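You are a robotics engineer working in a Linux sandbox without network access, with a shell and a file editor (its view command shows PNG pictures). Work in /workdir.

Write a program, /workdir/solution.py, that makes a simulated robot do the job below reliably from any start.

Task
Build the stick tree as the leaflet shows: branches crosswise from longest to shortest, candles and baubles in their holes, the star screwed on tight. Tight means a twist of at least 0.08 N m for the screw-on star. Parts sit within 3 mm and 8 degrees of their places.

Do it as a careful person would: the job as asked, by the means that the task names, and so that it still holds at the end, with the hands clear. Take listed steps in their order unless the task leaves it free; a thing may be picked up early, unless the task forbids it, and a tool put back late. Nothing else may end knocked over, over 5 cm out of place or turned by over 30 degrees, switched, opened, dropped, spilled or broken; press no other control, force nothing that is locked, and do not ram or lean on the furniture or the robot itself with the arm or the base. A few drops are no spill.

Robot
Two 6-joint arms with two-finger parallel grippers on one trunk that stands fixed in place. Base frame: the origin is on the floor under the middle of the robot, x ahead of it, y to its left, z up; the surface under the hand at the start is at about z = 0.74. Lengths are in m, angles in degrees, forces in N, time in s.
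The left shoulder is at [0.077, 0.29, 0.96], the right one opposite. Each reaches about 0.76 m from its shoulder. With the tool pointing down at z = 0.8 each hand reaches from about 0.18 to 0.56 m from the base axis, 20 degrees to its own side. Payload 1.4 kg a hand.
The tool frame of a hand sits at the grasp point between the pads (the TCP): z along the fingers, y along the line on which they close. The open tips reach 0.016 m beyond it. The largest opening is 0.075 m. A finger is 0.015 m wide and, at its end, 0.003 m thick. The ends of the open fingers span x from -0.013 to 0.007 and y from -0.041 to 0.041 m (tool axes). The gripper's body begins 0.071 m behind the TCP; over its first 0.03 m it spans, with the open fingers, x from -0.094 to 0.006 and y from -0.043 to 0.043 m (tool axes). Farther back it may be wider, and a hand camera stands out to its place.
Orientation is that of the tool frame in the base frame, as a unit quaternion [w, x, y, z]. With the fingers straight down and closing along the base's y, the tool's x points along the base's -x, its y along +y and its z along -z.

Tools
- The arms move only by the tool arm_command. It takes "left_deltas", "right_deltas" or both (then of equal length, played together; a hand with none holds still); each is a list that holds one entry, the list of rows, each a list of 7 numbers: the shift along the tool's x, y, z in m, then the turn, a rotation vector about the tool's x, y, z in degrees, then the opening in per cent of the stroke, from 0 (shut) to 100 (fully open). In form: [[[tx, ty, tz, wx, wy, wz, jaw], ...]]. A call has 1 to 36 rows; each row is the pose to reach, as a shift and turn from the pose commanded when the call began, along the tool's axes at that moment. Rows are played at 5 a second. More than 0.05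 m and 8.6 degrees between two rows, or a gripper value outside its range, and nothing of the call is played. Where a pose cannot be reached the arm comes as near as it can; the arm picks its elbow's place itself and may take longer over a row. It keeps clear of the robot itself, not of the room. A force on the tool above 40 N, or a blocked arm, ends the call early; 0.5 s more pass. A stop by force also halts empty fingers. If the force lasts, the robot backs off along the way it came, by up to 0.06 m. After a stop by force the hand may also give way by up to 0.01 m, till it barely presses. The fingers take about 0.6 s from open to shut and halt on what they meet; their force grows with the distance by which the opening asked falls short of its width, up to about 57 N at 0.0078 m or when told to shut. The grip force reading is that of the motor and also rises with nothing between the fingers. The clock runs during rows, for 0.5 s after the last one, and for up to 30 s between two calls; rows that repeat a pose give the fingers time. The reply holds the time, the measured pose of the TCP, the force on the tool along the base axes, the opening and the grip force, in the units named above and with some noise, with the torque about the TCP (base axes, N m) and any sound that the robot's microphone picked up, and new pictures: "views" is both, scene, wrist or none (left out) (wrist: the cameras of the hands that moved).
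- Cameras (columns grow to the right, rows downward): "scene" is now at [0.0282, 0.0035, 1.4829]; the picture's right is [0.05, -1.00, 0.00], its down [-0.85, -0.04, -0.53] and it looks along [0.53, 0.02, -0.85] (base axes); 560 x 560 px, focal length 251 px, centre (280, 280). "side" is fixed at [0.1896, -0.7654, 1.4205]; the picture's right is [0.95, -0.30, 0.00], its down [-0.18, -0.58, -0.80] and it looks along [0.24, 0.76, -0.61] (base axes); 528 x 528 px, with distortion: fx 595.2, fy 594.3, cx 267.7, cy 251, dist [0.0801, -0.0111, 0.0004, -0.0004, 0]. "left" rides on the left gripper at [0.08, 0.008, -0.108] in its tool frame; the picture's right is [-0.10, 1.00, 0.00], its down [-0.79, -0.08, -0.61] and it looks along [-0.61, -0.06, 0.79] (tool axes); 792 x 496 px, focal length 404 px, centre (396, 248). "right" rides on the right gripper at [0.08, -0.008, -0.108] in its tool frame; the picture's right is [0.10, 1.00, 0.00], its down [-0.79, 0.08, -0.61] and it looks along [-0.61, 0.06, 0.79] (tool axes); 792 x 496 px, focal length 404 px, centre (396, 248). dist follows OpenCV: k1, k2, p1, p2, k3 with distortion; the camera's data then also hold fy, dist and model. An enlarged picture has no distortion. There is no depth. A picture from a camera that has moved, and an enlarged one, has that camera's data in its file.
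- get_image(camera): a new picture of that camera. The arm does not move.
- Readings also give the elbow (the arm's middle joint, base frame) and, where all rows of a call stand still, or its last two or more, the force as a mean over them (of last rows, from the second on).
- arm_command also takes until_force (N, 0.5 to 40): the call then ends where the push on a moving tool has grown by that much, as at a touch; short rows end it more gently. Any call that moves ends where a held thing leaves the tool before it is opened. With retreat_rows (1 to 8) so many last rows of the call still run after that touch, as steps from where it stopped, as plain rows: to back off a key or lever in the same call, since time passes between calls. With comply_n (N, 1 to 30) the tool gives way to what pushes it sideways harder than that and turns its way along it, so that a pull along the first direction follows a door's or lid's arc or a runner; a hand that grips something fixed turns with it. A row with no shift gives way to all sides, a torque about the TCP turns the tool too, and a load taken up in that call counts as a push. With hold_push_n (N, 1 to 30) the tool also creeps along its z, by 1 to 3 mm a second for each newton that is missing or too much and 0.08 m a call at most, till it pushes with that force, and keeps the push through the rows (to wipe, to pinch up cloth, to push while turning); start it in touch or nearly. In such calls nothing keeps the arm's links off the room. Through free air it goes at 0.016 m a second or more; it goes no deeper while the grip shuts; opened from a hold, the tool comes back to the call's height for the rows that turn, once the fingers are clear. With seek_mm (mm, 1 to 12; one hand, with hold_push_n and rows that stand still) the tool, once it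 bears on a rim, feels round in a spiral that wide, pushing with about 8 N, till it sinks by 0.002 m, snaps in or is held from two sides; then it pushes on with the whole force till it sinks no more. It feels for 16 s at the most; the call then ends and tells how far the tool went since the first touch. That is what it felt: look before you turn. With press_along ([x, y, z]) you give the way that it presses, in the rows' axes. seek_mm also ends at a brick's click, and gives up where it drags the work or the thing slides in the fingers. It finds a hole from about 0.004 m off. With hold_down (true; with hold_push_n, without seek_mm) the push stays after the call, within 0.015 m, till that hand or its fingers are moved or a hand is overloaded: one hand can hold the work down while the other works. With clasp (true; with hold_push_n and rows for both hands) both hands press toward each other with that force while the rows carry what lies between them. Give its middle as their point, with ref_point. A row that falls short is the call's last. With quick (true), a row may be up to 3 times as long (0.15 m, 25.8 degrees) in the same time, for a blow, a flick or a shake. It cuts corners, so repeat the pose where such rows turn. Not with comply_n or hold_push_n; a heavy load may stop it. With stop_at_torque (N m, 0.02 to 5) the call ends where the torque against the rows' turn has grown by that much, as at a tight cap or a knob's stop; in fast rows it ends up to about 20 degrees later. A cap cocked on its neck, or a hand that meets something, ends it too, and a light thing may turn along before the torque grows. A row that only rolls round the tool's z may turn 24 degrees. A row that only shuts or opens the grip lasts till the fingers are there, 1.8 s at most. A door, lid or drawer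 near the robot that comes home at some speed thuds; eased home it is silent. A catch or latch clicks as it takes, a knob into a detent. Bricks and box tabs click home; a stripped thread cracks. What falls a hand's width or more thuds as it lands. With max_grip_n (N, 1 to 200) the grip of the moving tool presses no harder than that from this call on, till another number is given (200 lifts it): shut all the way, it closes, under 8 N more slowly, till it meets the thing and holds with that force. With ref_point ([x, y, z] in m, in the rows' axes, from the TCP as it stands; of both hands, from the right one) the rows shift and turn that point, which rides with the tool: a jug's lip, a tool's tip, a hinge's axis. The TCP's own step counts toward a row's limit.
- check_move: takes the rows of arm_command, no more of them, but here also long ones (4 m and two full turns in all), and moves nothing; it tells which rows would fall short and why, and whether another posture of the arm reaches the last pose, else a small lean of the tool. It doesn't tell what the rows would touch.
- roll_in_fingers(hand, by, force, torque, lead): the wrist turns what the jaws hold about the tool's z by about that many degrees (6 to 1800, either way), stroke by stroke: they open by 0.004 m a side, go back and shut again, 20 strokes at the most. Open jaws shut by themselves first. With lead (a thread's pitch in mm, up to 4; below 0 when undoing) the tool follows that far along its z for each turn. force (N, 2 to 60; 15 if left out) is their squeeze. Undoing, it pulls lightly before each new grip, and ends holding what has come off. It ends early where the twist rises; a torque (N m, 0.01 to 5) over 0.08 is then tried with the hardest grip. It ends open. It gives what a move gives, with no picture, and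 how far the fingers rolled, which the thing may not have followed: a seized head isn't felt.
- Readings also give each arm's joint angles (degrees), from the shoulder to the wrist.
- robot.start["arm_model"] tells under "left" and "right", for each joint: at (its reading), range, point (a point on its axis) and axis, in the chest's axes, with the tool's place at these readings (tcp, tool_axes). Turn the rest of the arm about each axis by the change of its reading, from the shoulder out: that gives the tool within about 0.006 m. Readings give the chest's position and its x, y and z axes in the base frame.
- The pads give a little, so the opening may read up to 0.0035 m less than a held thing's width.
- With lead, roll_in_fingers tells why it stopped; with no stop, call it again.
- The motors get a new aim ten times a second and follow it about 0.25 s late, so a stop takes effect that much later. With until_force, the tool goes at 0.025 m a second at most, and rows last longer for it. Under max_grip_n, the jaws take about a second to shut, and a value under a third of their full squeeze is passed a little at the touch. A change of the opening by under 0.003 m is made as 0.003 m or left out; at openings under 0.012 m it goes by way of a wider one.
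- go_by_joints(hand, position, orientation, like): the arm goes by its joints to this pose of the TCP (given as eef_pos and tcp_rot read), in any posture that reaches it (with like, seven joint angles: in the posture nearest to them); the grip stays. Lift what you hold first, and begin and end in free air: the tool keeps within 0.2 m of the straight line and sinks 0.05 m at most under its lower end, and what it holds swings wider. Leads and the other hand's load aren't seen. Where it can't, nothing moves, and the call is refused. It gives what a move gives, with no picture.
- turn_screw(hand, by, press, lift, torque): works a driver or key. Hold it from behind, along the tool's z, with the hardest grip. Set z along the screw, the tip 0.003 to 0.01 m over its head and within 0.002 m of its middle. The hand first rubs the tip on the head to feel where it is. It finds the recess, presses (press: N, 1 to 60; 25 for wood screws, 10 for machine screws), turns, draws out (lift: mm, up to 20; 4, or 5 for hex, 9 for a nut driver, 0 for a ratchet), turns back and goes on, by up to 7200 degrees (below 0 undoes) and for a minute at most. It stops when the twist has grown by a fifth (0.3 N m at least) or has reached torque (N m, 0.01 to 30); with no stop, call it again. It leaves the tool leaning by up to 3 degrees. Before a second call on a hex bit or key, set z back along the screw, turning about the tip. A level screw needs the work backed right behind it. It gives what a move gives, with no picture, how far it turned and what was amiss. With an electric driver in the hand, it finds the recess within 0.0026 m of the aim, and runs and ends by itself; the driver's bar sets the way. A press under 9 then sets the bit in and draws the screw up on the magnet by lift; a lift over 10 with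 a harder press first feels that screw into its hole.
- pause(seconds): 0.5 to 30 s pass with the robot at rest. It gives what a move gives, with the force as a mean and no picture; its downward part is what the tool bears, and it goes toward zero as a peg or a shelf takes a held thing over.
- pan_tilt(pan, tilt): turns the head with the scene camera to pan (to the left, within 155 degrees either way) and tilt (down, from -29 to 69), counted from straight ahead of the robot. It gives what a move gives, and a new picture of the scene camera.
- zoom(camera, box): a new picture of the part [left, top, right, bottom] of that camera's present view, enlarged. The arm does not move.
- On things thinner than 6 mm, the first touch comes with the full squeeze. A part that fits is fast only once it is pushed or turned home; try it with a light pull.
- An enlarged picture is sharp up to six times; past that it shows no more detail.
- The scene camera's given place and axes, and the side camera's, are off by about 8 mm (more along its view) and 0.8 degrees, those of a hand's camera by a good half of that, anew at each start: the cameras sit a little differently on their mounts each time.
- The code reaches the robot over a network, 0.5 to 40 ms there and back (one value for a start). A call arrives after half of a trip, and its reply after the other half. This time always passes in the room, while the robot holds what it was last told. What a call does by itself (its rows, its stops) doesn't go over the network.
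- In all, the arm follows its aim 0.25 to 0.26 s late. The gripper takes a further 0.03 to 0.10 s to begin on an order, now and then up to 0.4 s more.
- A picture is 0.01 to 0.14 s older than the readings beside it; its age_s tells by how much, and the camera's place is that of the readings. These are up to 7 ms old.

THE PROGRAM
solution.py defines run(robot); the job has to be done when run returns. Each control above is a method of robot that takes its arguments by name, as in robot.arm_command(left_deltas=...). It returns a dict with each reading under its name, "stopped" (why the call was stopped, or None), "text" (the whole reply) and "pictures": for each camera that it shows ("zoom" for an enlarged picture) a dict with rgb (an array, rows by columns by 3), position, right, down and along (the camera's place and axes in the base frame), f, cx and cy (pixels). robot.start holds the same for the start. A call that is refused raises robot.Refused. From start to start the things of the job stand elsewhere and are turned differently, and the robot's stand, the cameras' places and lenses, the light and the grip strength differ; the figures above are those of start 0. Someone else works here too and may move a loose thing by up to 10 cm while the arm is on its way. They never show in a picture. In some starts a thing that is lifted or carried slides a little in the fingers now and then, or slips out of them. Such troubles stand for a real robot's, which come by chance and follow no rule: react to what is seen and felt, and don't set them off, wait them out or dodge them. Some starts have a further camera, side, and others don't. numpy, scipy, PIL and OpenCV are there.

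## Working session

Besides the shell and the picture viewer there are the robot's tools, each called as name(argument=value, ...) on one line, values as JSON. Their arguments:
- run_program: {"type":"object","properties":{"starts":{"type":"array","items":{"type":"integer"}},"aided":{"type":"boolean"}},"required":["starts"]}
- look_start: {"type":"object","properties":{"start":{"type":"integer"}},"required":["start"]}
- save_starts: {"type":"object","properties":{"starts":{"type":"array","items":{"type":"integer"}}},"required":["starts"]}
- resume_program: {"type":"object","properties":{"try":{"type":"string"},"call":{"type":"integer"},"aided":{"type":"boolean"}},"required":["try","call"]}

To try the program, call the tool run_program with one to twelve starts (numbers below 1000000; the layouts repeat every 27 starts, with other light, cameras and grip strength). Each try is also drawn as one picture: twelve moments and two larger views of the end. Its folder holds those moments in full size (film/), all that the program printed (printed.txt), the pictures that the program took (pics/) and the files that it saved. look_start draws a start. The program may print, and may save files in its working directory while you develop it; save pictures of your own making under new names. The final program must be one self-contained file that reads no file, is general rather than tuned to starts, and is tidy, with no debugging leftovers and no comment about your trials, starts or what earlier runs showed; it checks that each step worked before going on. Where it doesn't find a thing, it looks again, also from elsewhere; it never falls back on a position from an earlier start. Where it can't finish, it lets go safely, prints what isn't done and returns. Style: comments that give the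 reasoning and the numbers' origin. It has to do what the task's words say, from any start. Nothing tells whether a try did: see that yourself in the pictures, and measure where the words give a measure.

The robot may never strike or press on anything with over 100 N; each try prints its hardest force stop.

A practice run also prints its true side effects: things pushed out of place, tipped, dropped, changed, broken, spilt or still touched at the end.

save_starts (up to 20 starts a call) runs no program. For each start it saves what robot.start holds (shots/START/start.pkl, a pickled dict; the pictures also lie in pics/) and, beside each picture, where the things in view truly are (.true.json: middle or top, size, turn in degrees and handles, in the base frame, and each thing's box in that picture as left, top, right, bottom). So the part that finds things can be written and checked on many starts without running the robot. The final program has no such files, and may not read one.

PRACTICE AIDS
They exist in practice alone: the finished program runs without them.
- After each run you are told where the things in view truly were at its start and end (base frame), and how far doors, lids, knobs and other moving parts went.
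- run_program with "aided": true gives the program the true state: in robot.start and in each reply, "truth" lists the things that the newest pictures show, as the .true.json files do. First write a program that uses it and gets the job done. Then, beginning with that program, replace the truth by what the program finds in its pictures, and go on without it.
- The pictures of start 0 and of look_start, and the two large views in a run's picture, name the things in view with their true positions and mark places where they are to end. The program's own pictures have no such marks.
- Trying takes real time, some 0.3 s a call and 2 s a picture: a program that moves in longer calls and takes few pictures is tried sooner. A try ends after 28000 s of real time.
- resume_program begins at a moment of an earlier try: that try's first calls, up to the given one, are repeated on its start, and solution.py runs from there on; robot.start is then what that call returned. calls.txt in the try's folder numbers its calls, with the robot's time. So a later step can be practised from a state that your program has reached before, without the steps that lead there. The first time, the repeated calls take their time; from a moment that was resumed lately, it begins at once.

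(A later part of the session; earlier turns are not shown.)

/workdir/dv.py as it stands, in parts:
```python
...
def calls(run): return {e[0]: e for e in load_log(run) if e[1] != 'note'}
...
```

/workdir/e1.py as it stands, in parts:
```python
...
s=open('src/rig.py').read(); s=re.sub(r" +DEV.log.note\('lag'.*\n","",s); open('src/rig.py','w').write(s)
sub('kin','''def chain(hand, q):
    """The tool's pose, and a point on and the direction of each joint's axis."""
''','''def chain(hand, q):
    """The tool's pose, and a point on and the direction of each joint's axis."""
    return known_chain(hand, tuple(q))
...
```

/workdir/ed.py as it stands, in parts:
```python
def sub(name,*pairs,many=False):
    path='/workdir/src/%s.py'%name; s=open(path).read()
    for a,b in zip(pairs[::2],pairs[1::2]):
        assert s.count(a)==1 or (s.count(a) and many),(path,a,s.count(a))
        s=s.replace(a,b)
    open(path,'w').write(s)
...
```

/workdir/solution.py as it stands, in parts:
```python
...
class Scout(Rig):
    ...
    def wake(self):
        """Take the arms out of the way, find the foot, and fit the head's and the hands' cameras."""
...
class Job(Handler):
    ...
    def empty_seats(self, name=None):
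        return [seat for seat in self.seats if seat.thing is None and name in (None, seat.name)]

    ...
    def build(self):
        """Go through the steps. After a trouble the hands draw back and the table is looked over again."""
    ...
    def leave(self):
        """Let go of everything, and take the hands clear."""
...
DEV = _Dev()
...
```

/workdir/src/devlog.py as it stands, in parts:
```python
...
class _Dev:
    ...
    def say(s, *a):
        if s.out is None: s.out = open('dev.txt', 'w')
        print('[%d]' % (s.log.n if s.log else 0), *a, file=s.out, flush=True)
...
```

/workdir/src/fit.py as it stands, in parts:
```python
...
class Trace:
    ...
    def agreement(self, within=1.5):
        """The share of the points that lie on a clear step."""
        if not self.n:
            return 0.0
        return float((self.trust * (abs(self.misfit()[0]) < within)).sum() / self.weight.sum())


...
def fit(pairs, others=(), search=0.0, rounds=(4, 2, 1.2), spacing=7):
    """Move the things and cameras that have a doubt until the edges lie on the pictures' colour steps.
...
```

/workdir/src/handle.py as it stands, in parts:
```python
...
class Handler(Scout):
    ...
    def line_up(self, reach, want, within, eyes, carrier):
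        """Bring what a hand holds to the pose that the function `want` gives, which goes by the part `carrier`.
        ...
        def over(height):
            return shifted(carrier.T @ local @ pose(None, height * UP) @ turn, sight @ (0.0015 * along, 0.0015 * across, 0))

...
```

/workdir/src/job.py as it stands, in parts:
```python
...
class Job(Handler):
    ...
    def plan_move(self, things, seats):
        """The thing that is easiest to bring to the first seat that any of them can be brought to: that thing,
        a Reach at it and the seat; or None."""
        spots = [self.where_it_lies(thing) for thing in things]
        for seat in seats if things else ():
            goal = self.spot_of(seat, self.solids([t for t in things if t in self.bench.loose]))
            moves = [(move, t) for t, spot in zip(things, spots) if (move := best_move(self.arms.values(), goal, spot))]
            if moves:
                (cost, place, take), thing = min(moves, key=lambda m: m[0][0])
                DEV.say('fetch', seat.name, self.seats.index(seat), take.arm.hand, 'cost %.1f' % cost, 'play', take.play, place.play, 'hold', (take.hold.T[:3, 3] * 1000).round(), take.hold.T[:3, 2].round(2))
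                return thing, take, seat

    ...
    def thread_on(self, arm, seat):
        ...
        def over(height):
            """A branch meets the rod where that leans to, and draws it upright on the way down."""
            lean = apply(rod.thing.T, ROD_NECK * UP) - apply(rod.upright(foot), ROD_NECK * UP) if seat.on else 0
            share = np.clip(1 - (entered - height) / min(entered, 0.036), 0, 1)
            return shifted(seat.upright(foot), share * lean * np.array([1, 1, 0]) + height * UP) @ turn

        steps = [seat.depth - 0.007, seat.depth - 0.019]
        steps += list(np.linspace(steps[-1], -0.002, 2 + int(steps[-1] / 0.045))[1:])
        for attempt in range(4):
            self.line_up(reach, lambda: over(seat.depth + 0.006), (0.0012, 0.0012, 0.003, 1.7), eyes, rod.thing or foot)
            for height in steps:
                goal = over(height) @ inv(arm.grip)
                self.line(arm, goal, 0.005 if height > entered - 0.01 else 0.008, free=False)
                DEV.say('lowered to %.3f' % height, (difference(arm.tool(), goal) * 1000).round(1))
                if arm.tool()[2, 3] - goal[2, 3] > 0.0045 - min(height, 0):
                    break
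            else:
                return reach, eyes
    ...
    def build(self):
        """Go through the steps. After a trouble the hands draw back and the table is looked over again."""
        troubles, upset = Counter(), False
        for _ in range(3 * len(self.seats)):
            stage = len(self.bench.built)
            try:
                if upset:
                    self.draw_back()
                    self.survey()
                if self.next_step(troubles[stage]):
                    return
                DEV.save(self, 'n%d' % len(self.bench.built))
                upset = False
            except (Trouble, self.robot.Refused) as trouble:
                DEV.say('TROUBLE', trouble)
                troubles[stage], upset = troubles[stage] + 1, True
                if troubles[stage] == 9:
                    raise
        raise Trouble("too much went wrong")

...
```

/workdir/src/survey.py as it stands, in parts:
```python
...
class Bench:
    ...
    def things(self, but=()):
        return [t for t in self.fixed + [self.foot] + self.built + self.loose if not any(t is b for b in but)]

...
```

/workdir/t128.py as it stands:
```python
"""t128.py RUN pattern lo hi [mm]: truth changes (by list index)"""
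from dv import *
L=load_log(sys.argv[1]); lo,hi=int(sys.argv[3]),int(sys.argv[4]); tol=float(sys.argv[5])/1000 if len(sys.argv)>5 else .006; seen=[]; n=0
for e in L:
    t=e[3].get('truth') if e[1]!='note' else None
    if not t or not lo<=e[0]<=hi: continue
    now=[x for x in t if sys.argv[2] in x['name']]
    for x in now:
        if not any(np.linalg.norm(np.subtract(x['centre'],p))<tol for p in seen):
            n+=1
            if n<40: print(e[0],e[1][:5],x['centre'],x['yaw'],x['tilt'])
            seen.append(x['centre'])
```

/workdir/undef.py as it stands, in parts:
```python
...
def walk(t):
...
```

```bash
cd /workdir && cat src/scout.py; cat src/eye.py
```

```text
# ---------------------------------------------------------------- getting to know the table

KIT = ["rod", "star"] + [f"branch {i + 1}" for i in range(len(BRANCH_LENGTHS))] + 4 * ["candle", "bauble"]
PARKED = {hand: pose(tool_axes(0, 0), (0.26, 0.42 * SIDE[hand], 1.0)) for hand in HANDS}  # out of the head's view


class Scout(Rig):
    """Finds the parts, and places to look at them from."""

    def wake(self):
        """Take the arms out of the way, find the foot, and fit the head's and the hands' cameras."""
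        for arm in self.arms.values():
            self.anchor(arm, inverse(arm.hand, shifted(forward(arm.hand, arm.read), (-0.01, 0, 0.01))))
            self.line(arm, PARKED[arm.hand], 0.04, jaw=FULL_OPENING)
            arm.camera_mount = fit_mount([self.robot.start["pictures"][arm.hand], self.hand_picture(arm)], arm.told_mount)
            arm.adopt()
        for pan, tilt in ((0, 58), (0, 48), (20, 58), (-20, 58)):
            picture = self.robot.pan_tilt(pan=pan, tilt=tilt)["pictures"]["scene"]
            self.head = Thing(None, told_pose(picture), (0.02, 2), "head")
            self.head_lens = picture["f"], np.array([picture["cx"], picture["cy"]]), picture["rgb"].shape[1]
            foot = find_foot(View(picture, self.head))
            if foot is not None:
                break
        else:
            raise Trouble("the tree's foot is not to be seen")
        view = self.table_view(foot)
        closer = find_foot(view)
        self.bench = Bench(foot if closer is None else closer)
        fit([(view, thing) for thing in self.bench.things() if thing.name != "board"], search=0.012, rounds=(4, 3))
        traces = fit([(view, thing) for thing in self.bench.things()], rounds=(3, 2, 1.2))
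        DEV.say('head', [round(t.agreement(), 2) for t in traces], self.bench.frame[:3, 3], heading(self.bench.frame[:, 0]))
        self.head.doubt = 4 * self.head.covariance  # it was fitted to things that are only a few pixels high
        self.bench.room.append(find_leaflet(View(picture, self.head), self.bench.frame))
        self.survey(view)
        for arm in self.arms.values():
            self.calibrate(arm)
        self.bench.room[1].T = blend(*(arm.base for arm in self.arms.values()), 0.5)

    def table_view(self, foot):
        corners = list(itertools.product((-0.24, 0.3), (-0.56, 0.56), (0,)))
        return self.head_view(apply(foot, corners), 160)

    def wanted(self):
        """The names of the parts that should lie about."""
        placed = self.bench.built + [arm.held for arm in self.arms.values() if arm.held]
        return list((Counter(KIT) - Counter(t.name for t in placed)).elements())

    def park(self, arm):
        if gap(arm.tool(), PARKED[arm.hand])[0] > 0.04:
            self.travel(arm, arm.solve(PARKED[arm.hand]))
        if arm.adrift:
            self.anchor(arm, arm.aim)

    def survey(self, view=None):
        """Bring the loose parts up to date with the head's camera."""
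        if view is None:
            for arm in self.arms.values():
                self.park(arm)
            view = self.table_view(self.bench.frame)
        view.camera = self.head.copy()
        self.bench.look_over(view, self.wanted(), self.covers())
        DEV.say('survey', [(t.name, t.p.round(3).tolist()) for t in self.bench.loose], 'missing', self.bench.missing(self.wanted()))

    def viewpoint(self, arm, points, merit=None, avoid=None, margin=0.02, distances=(0.18, 0.22, 0.28), but=()):
        """Joint angles from which a hand's camera sees the points past its own fingers, or None. `merit` rates
        a line of sight (camera to points); the arm keeps `margin` from all things and from the beads `avoid`."""
        points = np.atleast_2d(points)
        other = self.other(arm)
        things = self.bench.things() + self.bench.room
        solids = Solids(things, other.berth() if avoid is None else np.vstack([avoid, other.berth()]))
        screens = self.bench.things(but) + self.bench.room + [Cover(other.beads(carried=other.carried(held=False)))]
        options = []
        for azimuth, pitch in itertools.product(range(-180, 180, 15), range(0, 110, 15)):
            R = tool_axes(azimuth, pitch)
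            for far, aside in itertools.product(distances, (0, -0.4, 0.4)):
                sight = far * R @ unit((-0.32, aside, 0.95))  # 20 degrees over the picture's middle, clear of the fingertips
                q = arm.solve(pose(R, points.mean(0) - sight - R @ arm.mount[:3, 3]))
                if arm.room(q) > 5:
                    worth = (merit(sight) if merit else 0.2 / far) - 0.1 * abs(aside) - 0.02 * abs(q - arm.q).sum()
                    options.append((worth, points.mean(0) - sight, q))
        best = None, None
        for worth, eye, q in sorted(options, key=lambda o: -o[0]):
            if best[0] is not None and worth <= best[0]:
                break
            worth -= hidden(eye, points, screens, 0.001).mean()
            if (best[0] is None or worth > best[0]) and solids.gap(arm.beads(q)) > margin:
                best = worth, q
        return best[1]

    def sides_of(self, thing):
        """Bring a hand's camera to a part from three sides in turn, and yield that arm each time."""
        middle, sights = apply(thing.T, thing.shape.bounds[0]), []

        def merit(sight):
            return 0.2 / np.linalg.norm(sight) - max([0] + [unit(sight) @ earlier for earlier in sights])

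        for arm in 2 * sorted(self.arms.values(), key=lambda arm: np.linalg.norm(arm.shoulder - middle)):
            self.park(self.other(arm))
            q = self.viewpoint(arm, [middle, middle + 0.02 * UP], merit, but=[thing])
            if q is not None and len(sights) < 3:
                self.travel(arm, q, FULL_OPENING)
                sights.append(unit(middle - arm.camera().p))
                yield arm

    def examine(self, thing):
        """Measure a loose part from close by, and forget it if it is not there."""
        for arm in self.sides_of(thing):
            thing.doubt = afresh(thing)
            self.look([arm])
            DEV.say('examine', thing.name, thing.p.round(3), '%.2f %d' % (thing.score, thing.seen), 'up %.2f' % thing.T[2, 2], undecided(thing))
            if thing.score < 0.45:
                self.bench.find_again(self.views[0].fixed(), thing, self.covers())
            elif showed(thing) and not undecided(thing):
                return
        if thing.score < 0.45:
            self.bench.loose.remove(thing)
            self.bench.phantoms.append(thing)

    def search(self, name):
        """Look for a part with the hands' cameras, first where the head does not see: under and behind the tree."""
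        grid = [(x, y, BOARD_TOP + 0.01) for x in np.arange(0.12, 0.7, 0.04) for y in np.arange(-0.52, 0.53, 0.04)]
        bench = self.bench
        left = np.array([p for p in grid if bench.on_table(p)])
        left = left[Solids(bench.fixed[:3] + [bench.foot] + bench.room).gaps(specks(left)) > 0.005]
        in_sight = ~hidden(self.head.p, left, bench.things() + self.covers(), 0.015)
        left = left[np.argsort(np.linalg.norm(left - bench.foot.p, axis=1) + in_sight)]
        for _ in range(16):
            if not len(left) or name not in bench.missing(self.wanted()):
                break
            apart = np.linalg.norm(left - left[0], axis=1)
            done = apart < 0.03
            for arm in sorted(self.arms.values(), key=lambda arm: np.linalg.norm(arm.shoulder - left[0])):
                self.park(self.other(arm))
                q = self.viewpoint(arm, left[apart < 0.1], lambda sight: -0.3 * unit(sight)[2], None, 0.03, (0.25, 0.32))
                if q is not None:
                    self.travel(arm, q, FULL_OPENING)
                    self.look([arm])
                    view = self.views[0].fixed()
                    bench.find_parts(view, self.wanted(), self.covers(), 0.55)
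                    near = view.inside(view.project(left)[0], 50) & (np.linalg.norm(left - view.camera.p, axis=1) < 0.45)
                    done |= near & ~hidden(view.camera.p, left, bench.things() + self.covers(), 0.005)
                    DEV.say('search', arm.hand, left[0], done.sum(), 'of', len(left), bench.missing(self.wanted()))
                    break
            left = left[~done]

    def calibrate(self, arm):
        """Look at the table from a few very different postures, which settles the arm's model."""
        for turn in range(8):
            spot = apply(self.bench.frame, (0.04, SIDE[arm.hand] * (0.0, 0.16, -0.04, 0.1)[turn % 4], 0.03))
            toward = tool_axes(SIDE[arm.hand] * (-35, -85, -10, 40, -70, 0, 70, -40)[turn], (40, 60, 75, 45, 40, 30, 50, 70)[turn])[:, 2]
            q = self.viewpoint(arm, spot, lambda sight: unit(sight) @ toward, None, 0.035 + 1.3 * arm.unsure, (0.24, 0.3, 0.38))
            with suppress(Trouble):  # one view more or less does not matter
                self.travel(arm, q)
                if self.look([arm]) and arm.unsure < ROUGH:
                    self.bench.find_parts(self.views[0].fixed(), self.wanted(), self.covers(), 0.7)
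                DEV.say('calib', arm.hand, 'unsure %.1f' % (arm.unsure * 1000))
        self.park(arm)
def finger_outline(opening):
    """The edges of both fingers as the hand's own camera sees them (tool frame), fitted to many pictures."""
    outer = np.array([(2.1, 5.3, 15.9), (4.9, 7.8, -11.1), (4.6, 18.9, -37)]) / 1000 + (0, opening / 2, 0)
    inner = np.array([(-6.5, 0.4, 16.1), (-20.3, 0.7, 2.3), (-47.9, 2.5, -29)]) / 1000 + (0, opening / 2, 0)
    s = Shape()
    for k in (-1, 1):
        A, B = outer * (1, k, 1), inner * (1, k, 1)
        for i in range(2):
            s.edge(A[i], A[i + 1], (1, 0, 0), unit((-1, k, 0)), "black")
            s.edge(B[i], B[i + 1], (0, -k, 0), unit((-1, 0, 1)), "black")
        tip = np.array([A[0, 0], k * (opening / 2 + 0.0003), A[0, 2]])
        s.edge(tip, B[0], (0, -k, 0), (0, 0, 1), "black", weight=0.5)
        s.edge(tip, A[0], (1, 0, 0), (0, 0, 1), "black")
    return s


def fit_mount(pictures, told):
    """A hand camera's pose in the tool's frame, from the open fingers in its pictures. The told pose is least sure
    along the view, so the fit starts from several distances."""
    fingers, found = Thing(finger_outline(FULL_OPENING), np.eye(4)), []
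    for along in (0, 0.005, -0.005, 0.01, -0.01, 0.016, -0.016):
        camera = Thing(None, shifted(told, along * told[:3, 2]), (0.005, 0.3))
        traces = fit([(View(picture, camera), fingers) for picture in pictures], (), 0.012, (4, 3, 2, 1.2), 4)
        found.append((agreement(traces), camera.T))
    DEV.say('fingers', np.round([f[0] for f in found], 2), difference(max(found, key=lambda f: f[0])[1], told) * 1000)
    return max(found, key=lambda f: f[0])[1]
```

```bash
cd /workdir && export OMP_NUM_THREADS=1 && cat > t130.py <<'E'
from dv import *
C=calls(sys.argv[1])
for n in range(int(sys.argv[2]),int(sys.argv[3])+1):
    e=C[n]; r=e[3]
    if 'right_ft_force' in r:
        print(n,e[1],[k for k in e[2] if 'delt' in k],'R',r['right_eef_pos'],r['right_ft_force'],r['right_gripper_width'],'L',r['left_eef_pos'],r['left_ft_force'],r['stopped'],[l for l in r['text'].split('\n') if 'sound' in l or 'heard' in l])
E
python t130.py 032_start82 696 706; python t128.py 032_start82 "branch 8" 690 712 2; python lc.py 032_start82 0.46,-0.05,0.86 0.12 1.3 4 r698 r700 r711 2>&1 | tail -2; sed -n 1,25p lc.py
```

```text
696 arm_command ['left_deltas'] R [0.2505, -0.419, 1.0014] [2.5, -1.1, 0.9] 0.0751 L [0.2457, 0.4178, 0.9994] [2.9, 0.5, 2.2] None []
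697 arm_command ['right_deltas'] R [0.4341, -0.0952, 0.9456] [1.4, -1.1, 3.0] 0.0351 L [0.2452, 0.4183, 0.9996] [2.3, 0.7, 0.5] None []
699 arm_command ['right_deltas'] R [0.4424, -0.0827, 0.9298] [-2.8, -2.0, 2.5] 0.0351 L [0.2452, 0.4183, 0.9996] [2.1, 0.8, 1.3] None []
701 arm_command ['right_deltas'] R [0.4486, -0.0732, 0.9159] [-2.9, -0.8, 1.2] 0.0351 L [0.2452, 0.4183, 0.9996] [2.3, 1.2, 1.7] None []
702 arm_command ['right_deltas'] R [0.4487, -0.071, 0.9113] [-3.0, -3.0, 2.2] 0.0351 L [0.2452, 0.4183, 0.9996] [0.9, 0.4, 0.8] None []
703 arm_command ['right_deltas'] R [0.4485, -0.069, 0.9114] [-2.6, -1.1, 1.7] 0.0 L [0.245, 0.4182, 0.9997] [3.0, 0.5, 0.5] None []
704 arm_command ['right_deltas'] R [0.4487, -0.0691, 0.9114] [-2.7, -0.4, 2.2] 0.0351 L [0.245, 0.4182, 0.9997] [2.3, 0.6, 1.1] None []
705 arm_command ['right_deltas'] R [0.4339, -0.0978, 0.9433] [2.3, 1.3, -1.0] 0.0351 L [0.245, 0.4182, 0.9997] [2.3, 1.1, 1.4] None []
706 arm_command ['right_deltas'] R [0.2472, -0.4183, 1.0022] [-0.3, 0.4, -1.6] 0.0351 L [0.245, 0.4182, 0.9997] [1.9, 1.4, 2.0] None []
    h = max(i.shape[0] for i in ims); w = max(i.shape[1] for i in ims); rows = -(-len(ims) // cols)
ValueError: max() iterable argument is empty
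"""lc.py RUN x,y,z half scale cols n...  crops round a world point from every view of the looks ending at calls n (or a-b range)"""
from dv import *
load_src('head','kin','shapes','fit','parts','body','survey',g=globals())
def look_pictures(L,i):
    rec=L[i][2]; out=[]
    for name,pts,T in rec['views']:
        if name in HANDS: p=[e for e in L[:i] if name in (e[3].get('pictures') or {})][-1][3]['pictures'][name]; p=dict(p,rgb=p['rgb'])
        else:
            Z=[]
            for e in L[:i][::-1]:
                if e[1]=='zoom': Z.insert(0,dict(e[3]['pictures']['zoom'],rgb=e[3]['pictures']['zoom']['rgb']))
                elif Z: break
            p=stitched(Z)
        out.append((name,p,pts,T))
    return out,rec
def crops(run,P,half,scale,args):
    L=load_log(run); ims=[]
    for a in args:
        raw=a[0]=='r'; a=a.lstrip('r').split('-'); lo,hi=int(a[0]),int(a[-1])
        for i,e in enumerate(L):
            if e[1]=='note' and e[2]['tag']=='look' and lo<=e[0]<=hi:
                V,rec=look_pictures(L,i)
                for name,p,pts,T in V:
                    v=View(p,Thing(None,T)); uv,d=v.project([P]); u0,v0=uv[0]
                    if d[0]<0 or not(0<u0<v.size[0] and 0<v0<v.size[1]): continue
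```

```bash
cd /workdir && export OMP_NUM_THREADS=1 && python t128.py 032_start82 "ranch" 696 712 3 | head -30; python t128.py 032_start82 "auble" 690 712 3; python lc.py 032_start82 0.46,-0.05,0.88 200 0.9 3 r698-711 2>&1 | tail -2
```

```text
696 arm_c [0.45, -0.001, 0.819] -90.0 0
696 arm_c [0.449, -0.001, 0.839] 180.0 0
696 arm_c [0.449, 0.0, 0.859] -90.0 0
696 arm_c [0.449, 0.0, 0.879] 0.0 0
696 arm_c [0.449, 0.0, 0.899] 89.0 0
696 arm_c [0.449, 0.0, 0.919] 179.0 0
696 arm_c [0.449, 0.0, 0.939] -91.0 0
696 arm_c [0.448, 0.0, 0.959] 180.0 0
703 arm_c [0.478, 0.014, 0.819] -112.0 0
703 arm_c [0.478, 0.014, 0.839] 157.0 0
703 arm_c [0.478, 0.014, 0.859] -113.0 0
703 arm_c [0.479, 0.014, 0.879] -23.0 0
703 arm_c [0.479, 0.014, 0.899] 69.0 0
703 arm_c [0.479, 0.014, 0.919] 158.0 0
703 arm_c [0.48, 0.014, 0.939] -112.0 0
703 arm_c [0.48, 0.014, 0.959] 158.0 0
690 get_i [0.5, -0.001, 0.931] 180.0 0
690 get_i [0.447, -0.064, 0.911] 2.0 0
690 get_i [0.397, 0.001, 0.931] 124.0 0
703 arm_c [0.527, -0.005, 0.931] 170.0 0
703 arm_c [0.456, -0.046, 0.911] -13.0 0
703 arm_c [0.432, 0.033, 0.931] 106.0 0
```

View /workdir/tmp/a.png

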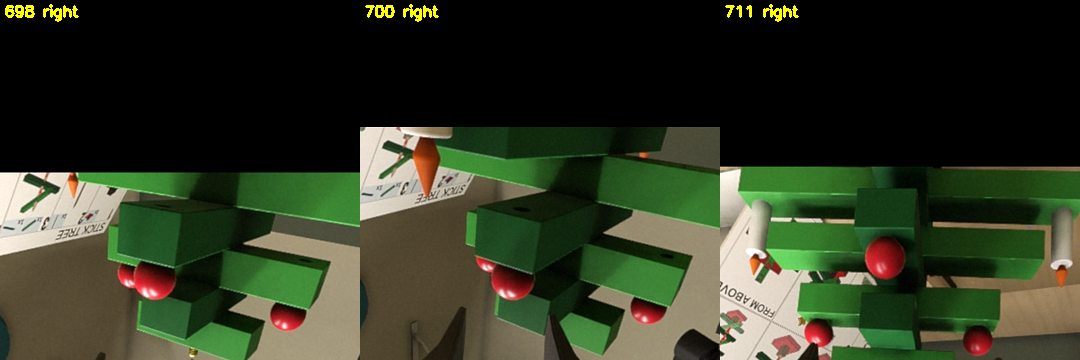

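```bash
cd /workdir && cat > src/doc.py <<'E'
"""Builds the stick tree of the leaflet: the rod into the foot, eight branches crosswise from the longest to the
shortest, four candles and four baubles into their holes, and the star screwed on tight.

The arms are soft and their readings are off by more than the holes allow, so everything is measured in pictures.
Wire models of the parts are fitted to edges, which gives the poses of the parts and of the cameras at once; from
the cameras' poses a model of each arm's errors is learnt and kept up to date. One hand carries a part while the
other hand's camera watches from the side. Each step is checked in a new picture; after a trouble the hands draw
back, the table is looked over again, and the job goes on from what is found.

Poses are 4 x 4 matrices. Lengths are in metres; angles are in degrees, except joint angles and rotation vectors.
"""
E
cat > src/main.py <<'E'
def run(robot):
    job = Job(robot)
    try:
        job.wake()
        job.build()
        print("The tree is built, and the star is tight.")
    except Exception as trouble:  # whatever it was, the hands still have to let go safely
        undone = [f"{seat.name} in its place" for seat in job.empty_seats()] + ["star screwed tight"] * (not job.tight)
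        print(f"Stopped, because {trouble}. Not done: {', '.join(undone + ['last check'])}.")
    if job.bench:  # else nothing has been touched, and the arms are parked
        job.leave()
E
cat > final.py <<'E'
"""builds the clean solution.py"""
import re, sys, py_compile
names='doc head kin shapes fit parts body survey eye arm rig plan scout handle job main'.split()
def clean(n): return '\n'.join(l for l in open('src/%s.py'%n).read().strip('\n').split('\n') if not re.match(r'\s*DEV\.',l))+'\n'
t=clean('doc')+'\n'+'\n\n'.join(clean(n) for n in names[1:])
assert 'DEV' not in t
out=sys.argv[1] if len(sys.argv)>1 else 'solution.py'
open(out,'w').write(t); py_compile.compile(out,doraise=True); print(len(t.split('\n')),'lines',len(t),'bytes; longest',max(map(len,t.split('\n'))))
E
python final.py && python undef.py | head -40; cat undef.py
```

```text
2955 lines 159794 bytes; longest 148
unused local rate in fit
unused local points in fit
unused local most in undecided
unused local yaw in branch_guesses
unused local lengths in branch_guesses
unused local rolls in branch_guesses
unused local p in guesses
unused local fingers in fit_mount
unused local guess in promise
unused local view in find_camera
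unused local traces in wake
unused local things in solids
unused local carried in watch
unused local best in plan_shift
unused local names in outlook
unused local goal in plan_move
unused local move in plan_move
unused local cost in plan_move
unused local place in plan_move
unused local attempt in thread_on
unused local tool in fill
unused local doubt in twists
unused local trouble in build
unused globals ['branch_shape', 'palm_beads', 'run']
unused methods []
import ast, sys, builtins, symtable
src = open(sys.argv[1] if len(sys.argv) > 1 else 'solution.py').read()
top = symtable.symtable(src, 's', 'exec')
defined = {s.get_name() for s in top.get_symbols() if s.is_assigned() or s.is_imported() or s.is_namespace()} | set(dir(builtins))
used = set()
def walk(t):
    for s in t.get_symbols():
        if s.is_global() and s.is_referenced():
            used.add(s.get_name())
            if s.get_name() not in defined: print('undefined', s.get_name(), 'in', t.get_name())
        if t.get_type() == 'function' and s.is_local() and s.is_assigned() and not s.is_referenced() and not s.is_parameter() and s.get_name() != '_':
            free = any(s.get_name() in [x.get_name() for x in c.get_symbols() if x.is_free()] for c in t.get_children())
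            if not free: print('unused local', s.get_name(), 'in', t.get_name())
    for c in t.get_children(): walk(c)
walk(top)
used |= {s.get_name() for s in top.get_symbols() if s.is_referenced()}
print('unused globals', sorted(n for n in defined - set(dir(builtins)) - used))
tree = ast.parse(src)
attrs = {n.attr for n in ast.walk(tree) if isinstance(n, ast.Attribute) and isinstance(n.ctx, ast.Load)}
meth = {(c.name, f.name) for c in ast.walk(tree) if isinstance(c, ast.ClassDef) for f in c.body if isinstance(f, ast.FunctionDef)}
print('unused methods', sorted(m for m in meth if m[1] not in attrs and not m[1].startswith('__')))
```

```bash
cd /workdir && cat > undef2.py <<'E'
import ast, sys
tree=ast.parse(open(sys.argv[1] if len(sys.argv)>1 else 'solution.py').read())
allloads={n.id for n in ast.walk(tree) if isinstance(n,ast.Name) and isinstance(n.ctx,ast.Load)}
for f in ast.walk(tree):
    if isinstance(f,ast.FunctionDef):
        st={n.id for n in ast.walk(f) if isinstance(n,ast.Name) and isinstance(n.ctx,ast.Store)}|{h.name for h in ast.walk(f) if isinstance(h,ast.ExceptHandler) and h.name}|{a.arg for a in f.args.args}
        ld={n.id for n in ast.walk(f) if isinstance(n,ast.Name) and isinstance(n.ctx,ast.Load)}
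        if st-ld-{'_','self'}: print(f.name,f.lineno,st-ld-{'_','self'})
top=set()
for n in tree.body:
    if isinstance(n,(ast.FunctionDef,ast.ClassDef)): top.add(n.name)
    elif isinstance(n,(ast.Import,ast.ImportFrom)): top|={(a.asname or a.name) for a in n.names}
    else: top|={x.id for x in ast.walk(n) if isinstance(x,ast.Name) and isinstance(x.ctx,ast.Store)}
print('unused globals',top-allloads)
al={n.attr for n in ast.walk(tree) if isinstance(n,ast.Attribute) and isinstance(n.ctx,ast.Load)}
print('unused attrs',{n.attr for n in ast.walk(tree) if isinstance(n,ast.Attribute) and isinstance(n.ctx,ast.Store)}-al)
E
python undef2.py; cat ed.py
```

```text
wake 2074 {'traces'}
plan_move 2606 {'cost', 'place'}
thread_on 2655 {'attempt'}
build 2916 {'trouble'}
unused globals {'run'}
unused attrs {'margin'}
def sub(name,*pairs,many=False):
    path='/workdir/src/%s.py'%name; s=open(path).read()
    for a,b in zip(pairs[::2],pairs[1::2]):
        assert s.count(a)==1 or (s.count(a) and many),(path,a,s.count(a))
        s=s.replace(a,b)
    open(path,'w').write(s)
def cut(name,start,end,new):
    path='/workdir/src/%s.py'%name; s=open(path).read(); a=s.index(start); b=s.index(end,a+1) if end else len(s)
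    open(path,'w').write(s[:a]+new+s[b:])
```

```bash
cd /workdir && grep -n "\.margin" src/{fit,parts,body,survey,arm,rig,plan,scout,handle,job}.py; grep -n "margin" src/fit.py; python - <<'E'
from ed import *
sub('scout','''        traces = fit([(view, thing) for thing in self.bench.things()], rounds=(3, 2, 1.2))
        DEV.say('head', [round(t.agreement(), 2) for t in traces], self''','''        fit([(view, thing) for thing in self.bench.things()], rounds=(3, 2, 1.2))
        DEV.say('head', self''')
sub('job','''                (cost, place, take), thing = min(moves, key=lambda m: m[0][0])
                DEV.say('fetch', seat.name, self.seats.index(seat), take.arm.hand, 'cost %.1f' % cost, 'play', take.play, place.play,''','''                (_, _, take), thing = min(moves, key=lambda m: m[0][0])
                DEV.say('fetch', seat.name, self.seats.index(seat), take.arm.hand, 'cost %.1f' % min(m[0][0] for m in moves), 'play', take.play,''',
'''        for attempt in range(4):
            self.line_up(reach, lambda: over(seat.depth + 0.006)''','''        for _ in range(4):
            self.line_up(reach, lambda: over(seat.depth + 0.006)''',
'''                DEV.say('TROUBLE', trouble)
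''','''                DEV.say('TROUBLE', trouble)
                print(f"Trouble: {trouble}.")
''')
E
python final.py; python undef2.py
```

```text
src/body.py:98:        self.beads, self.margin, self.carrier = beads, margin, carrier
61:    def inside(self, uv, margin=3):
62:        return ((uv >= margin) & (uv < self.size - 1 - margin)).all(-1)
68:        margin = radius * self.f * 1.5 / depth
69:        return margin > 24 and bool(((uv > -margin) & (uv < self.size + margin)).all())
82:def hidden(eye, points, things, margin):
101:        mask |= thing.shape.hides(apply(back, eye), apply(back, points), getattr(thing, "margin", margin))
2956 lines 159818 bytes; longest 148
unused globals {'run'}
unused attrs {'margin'}
```

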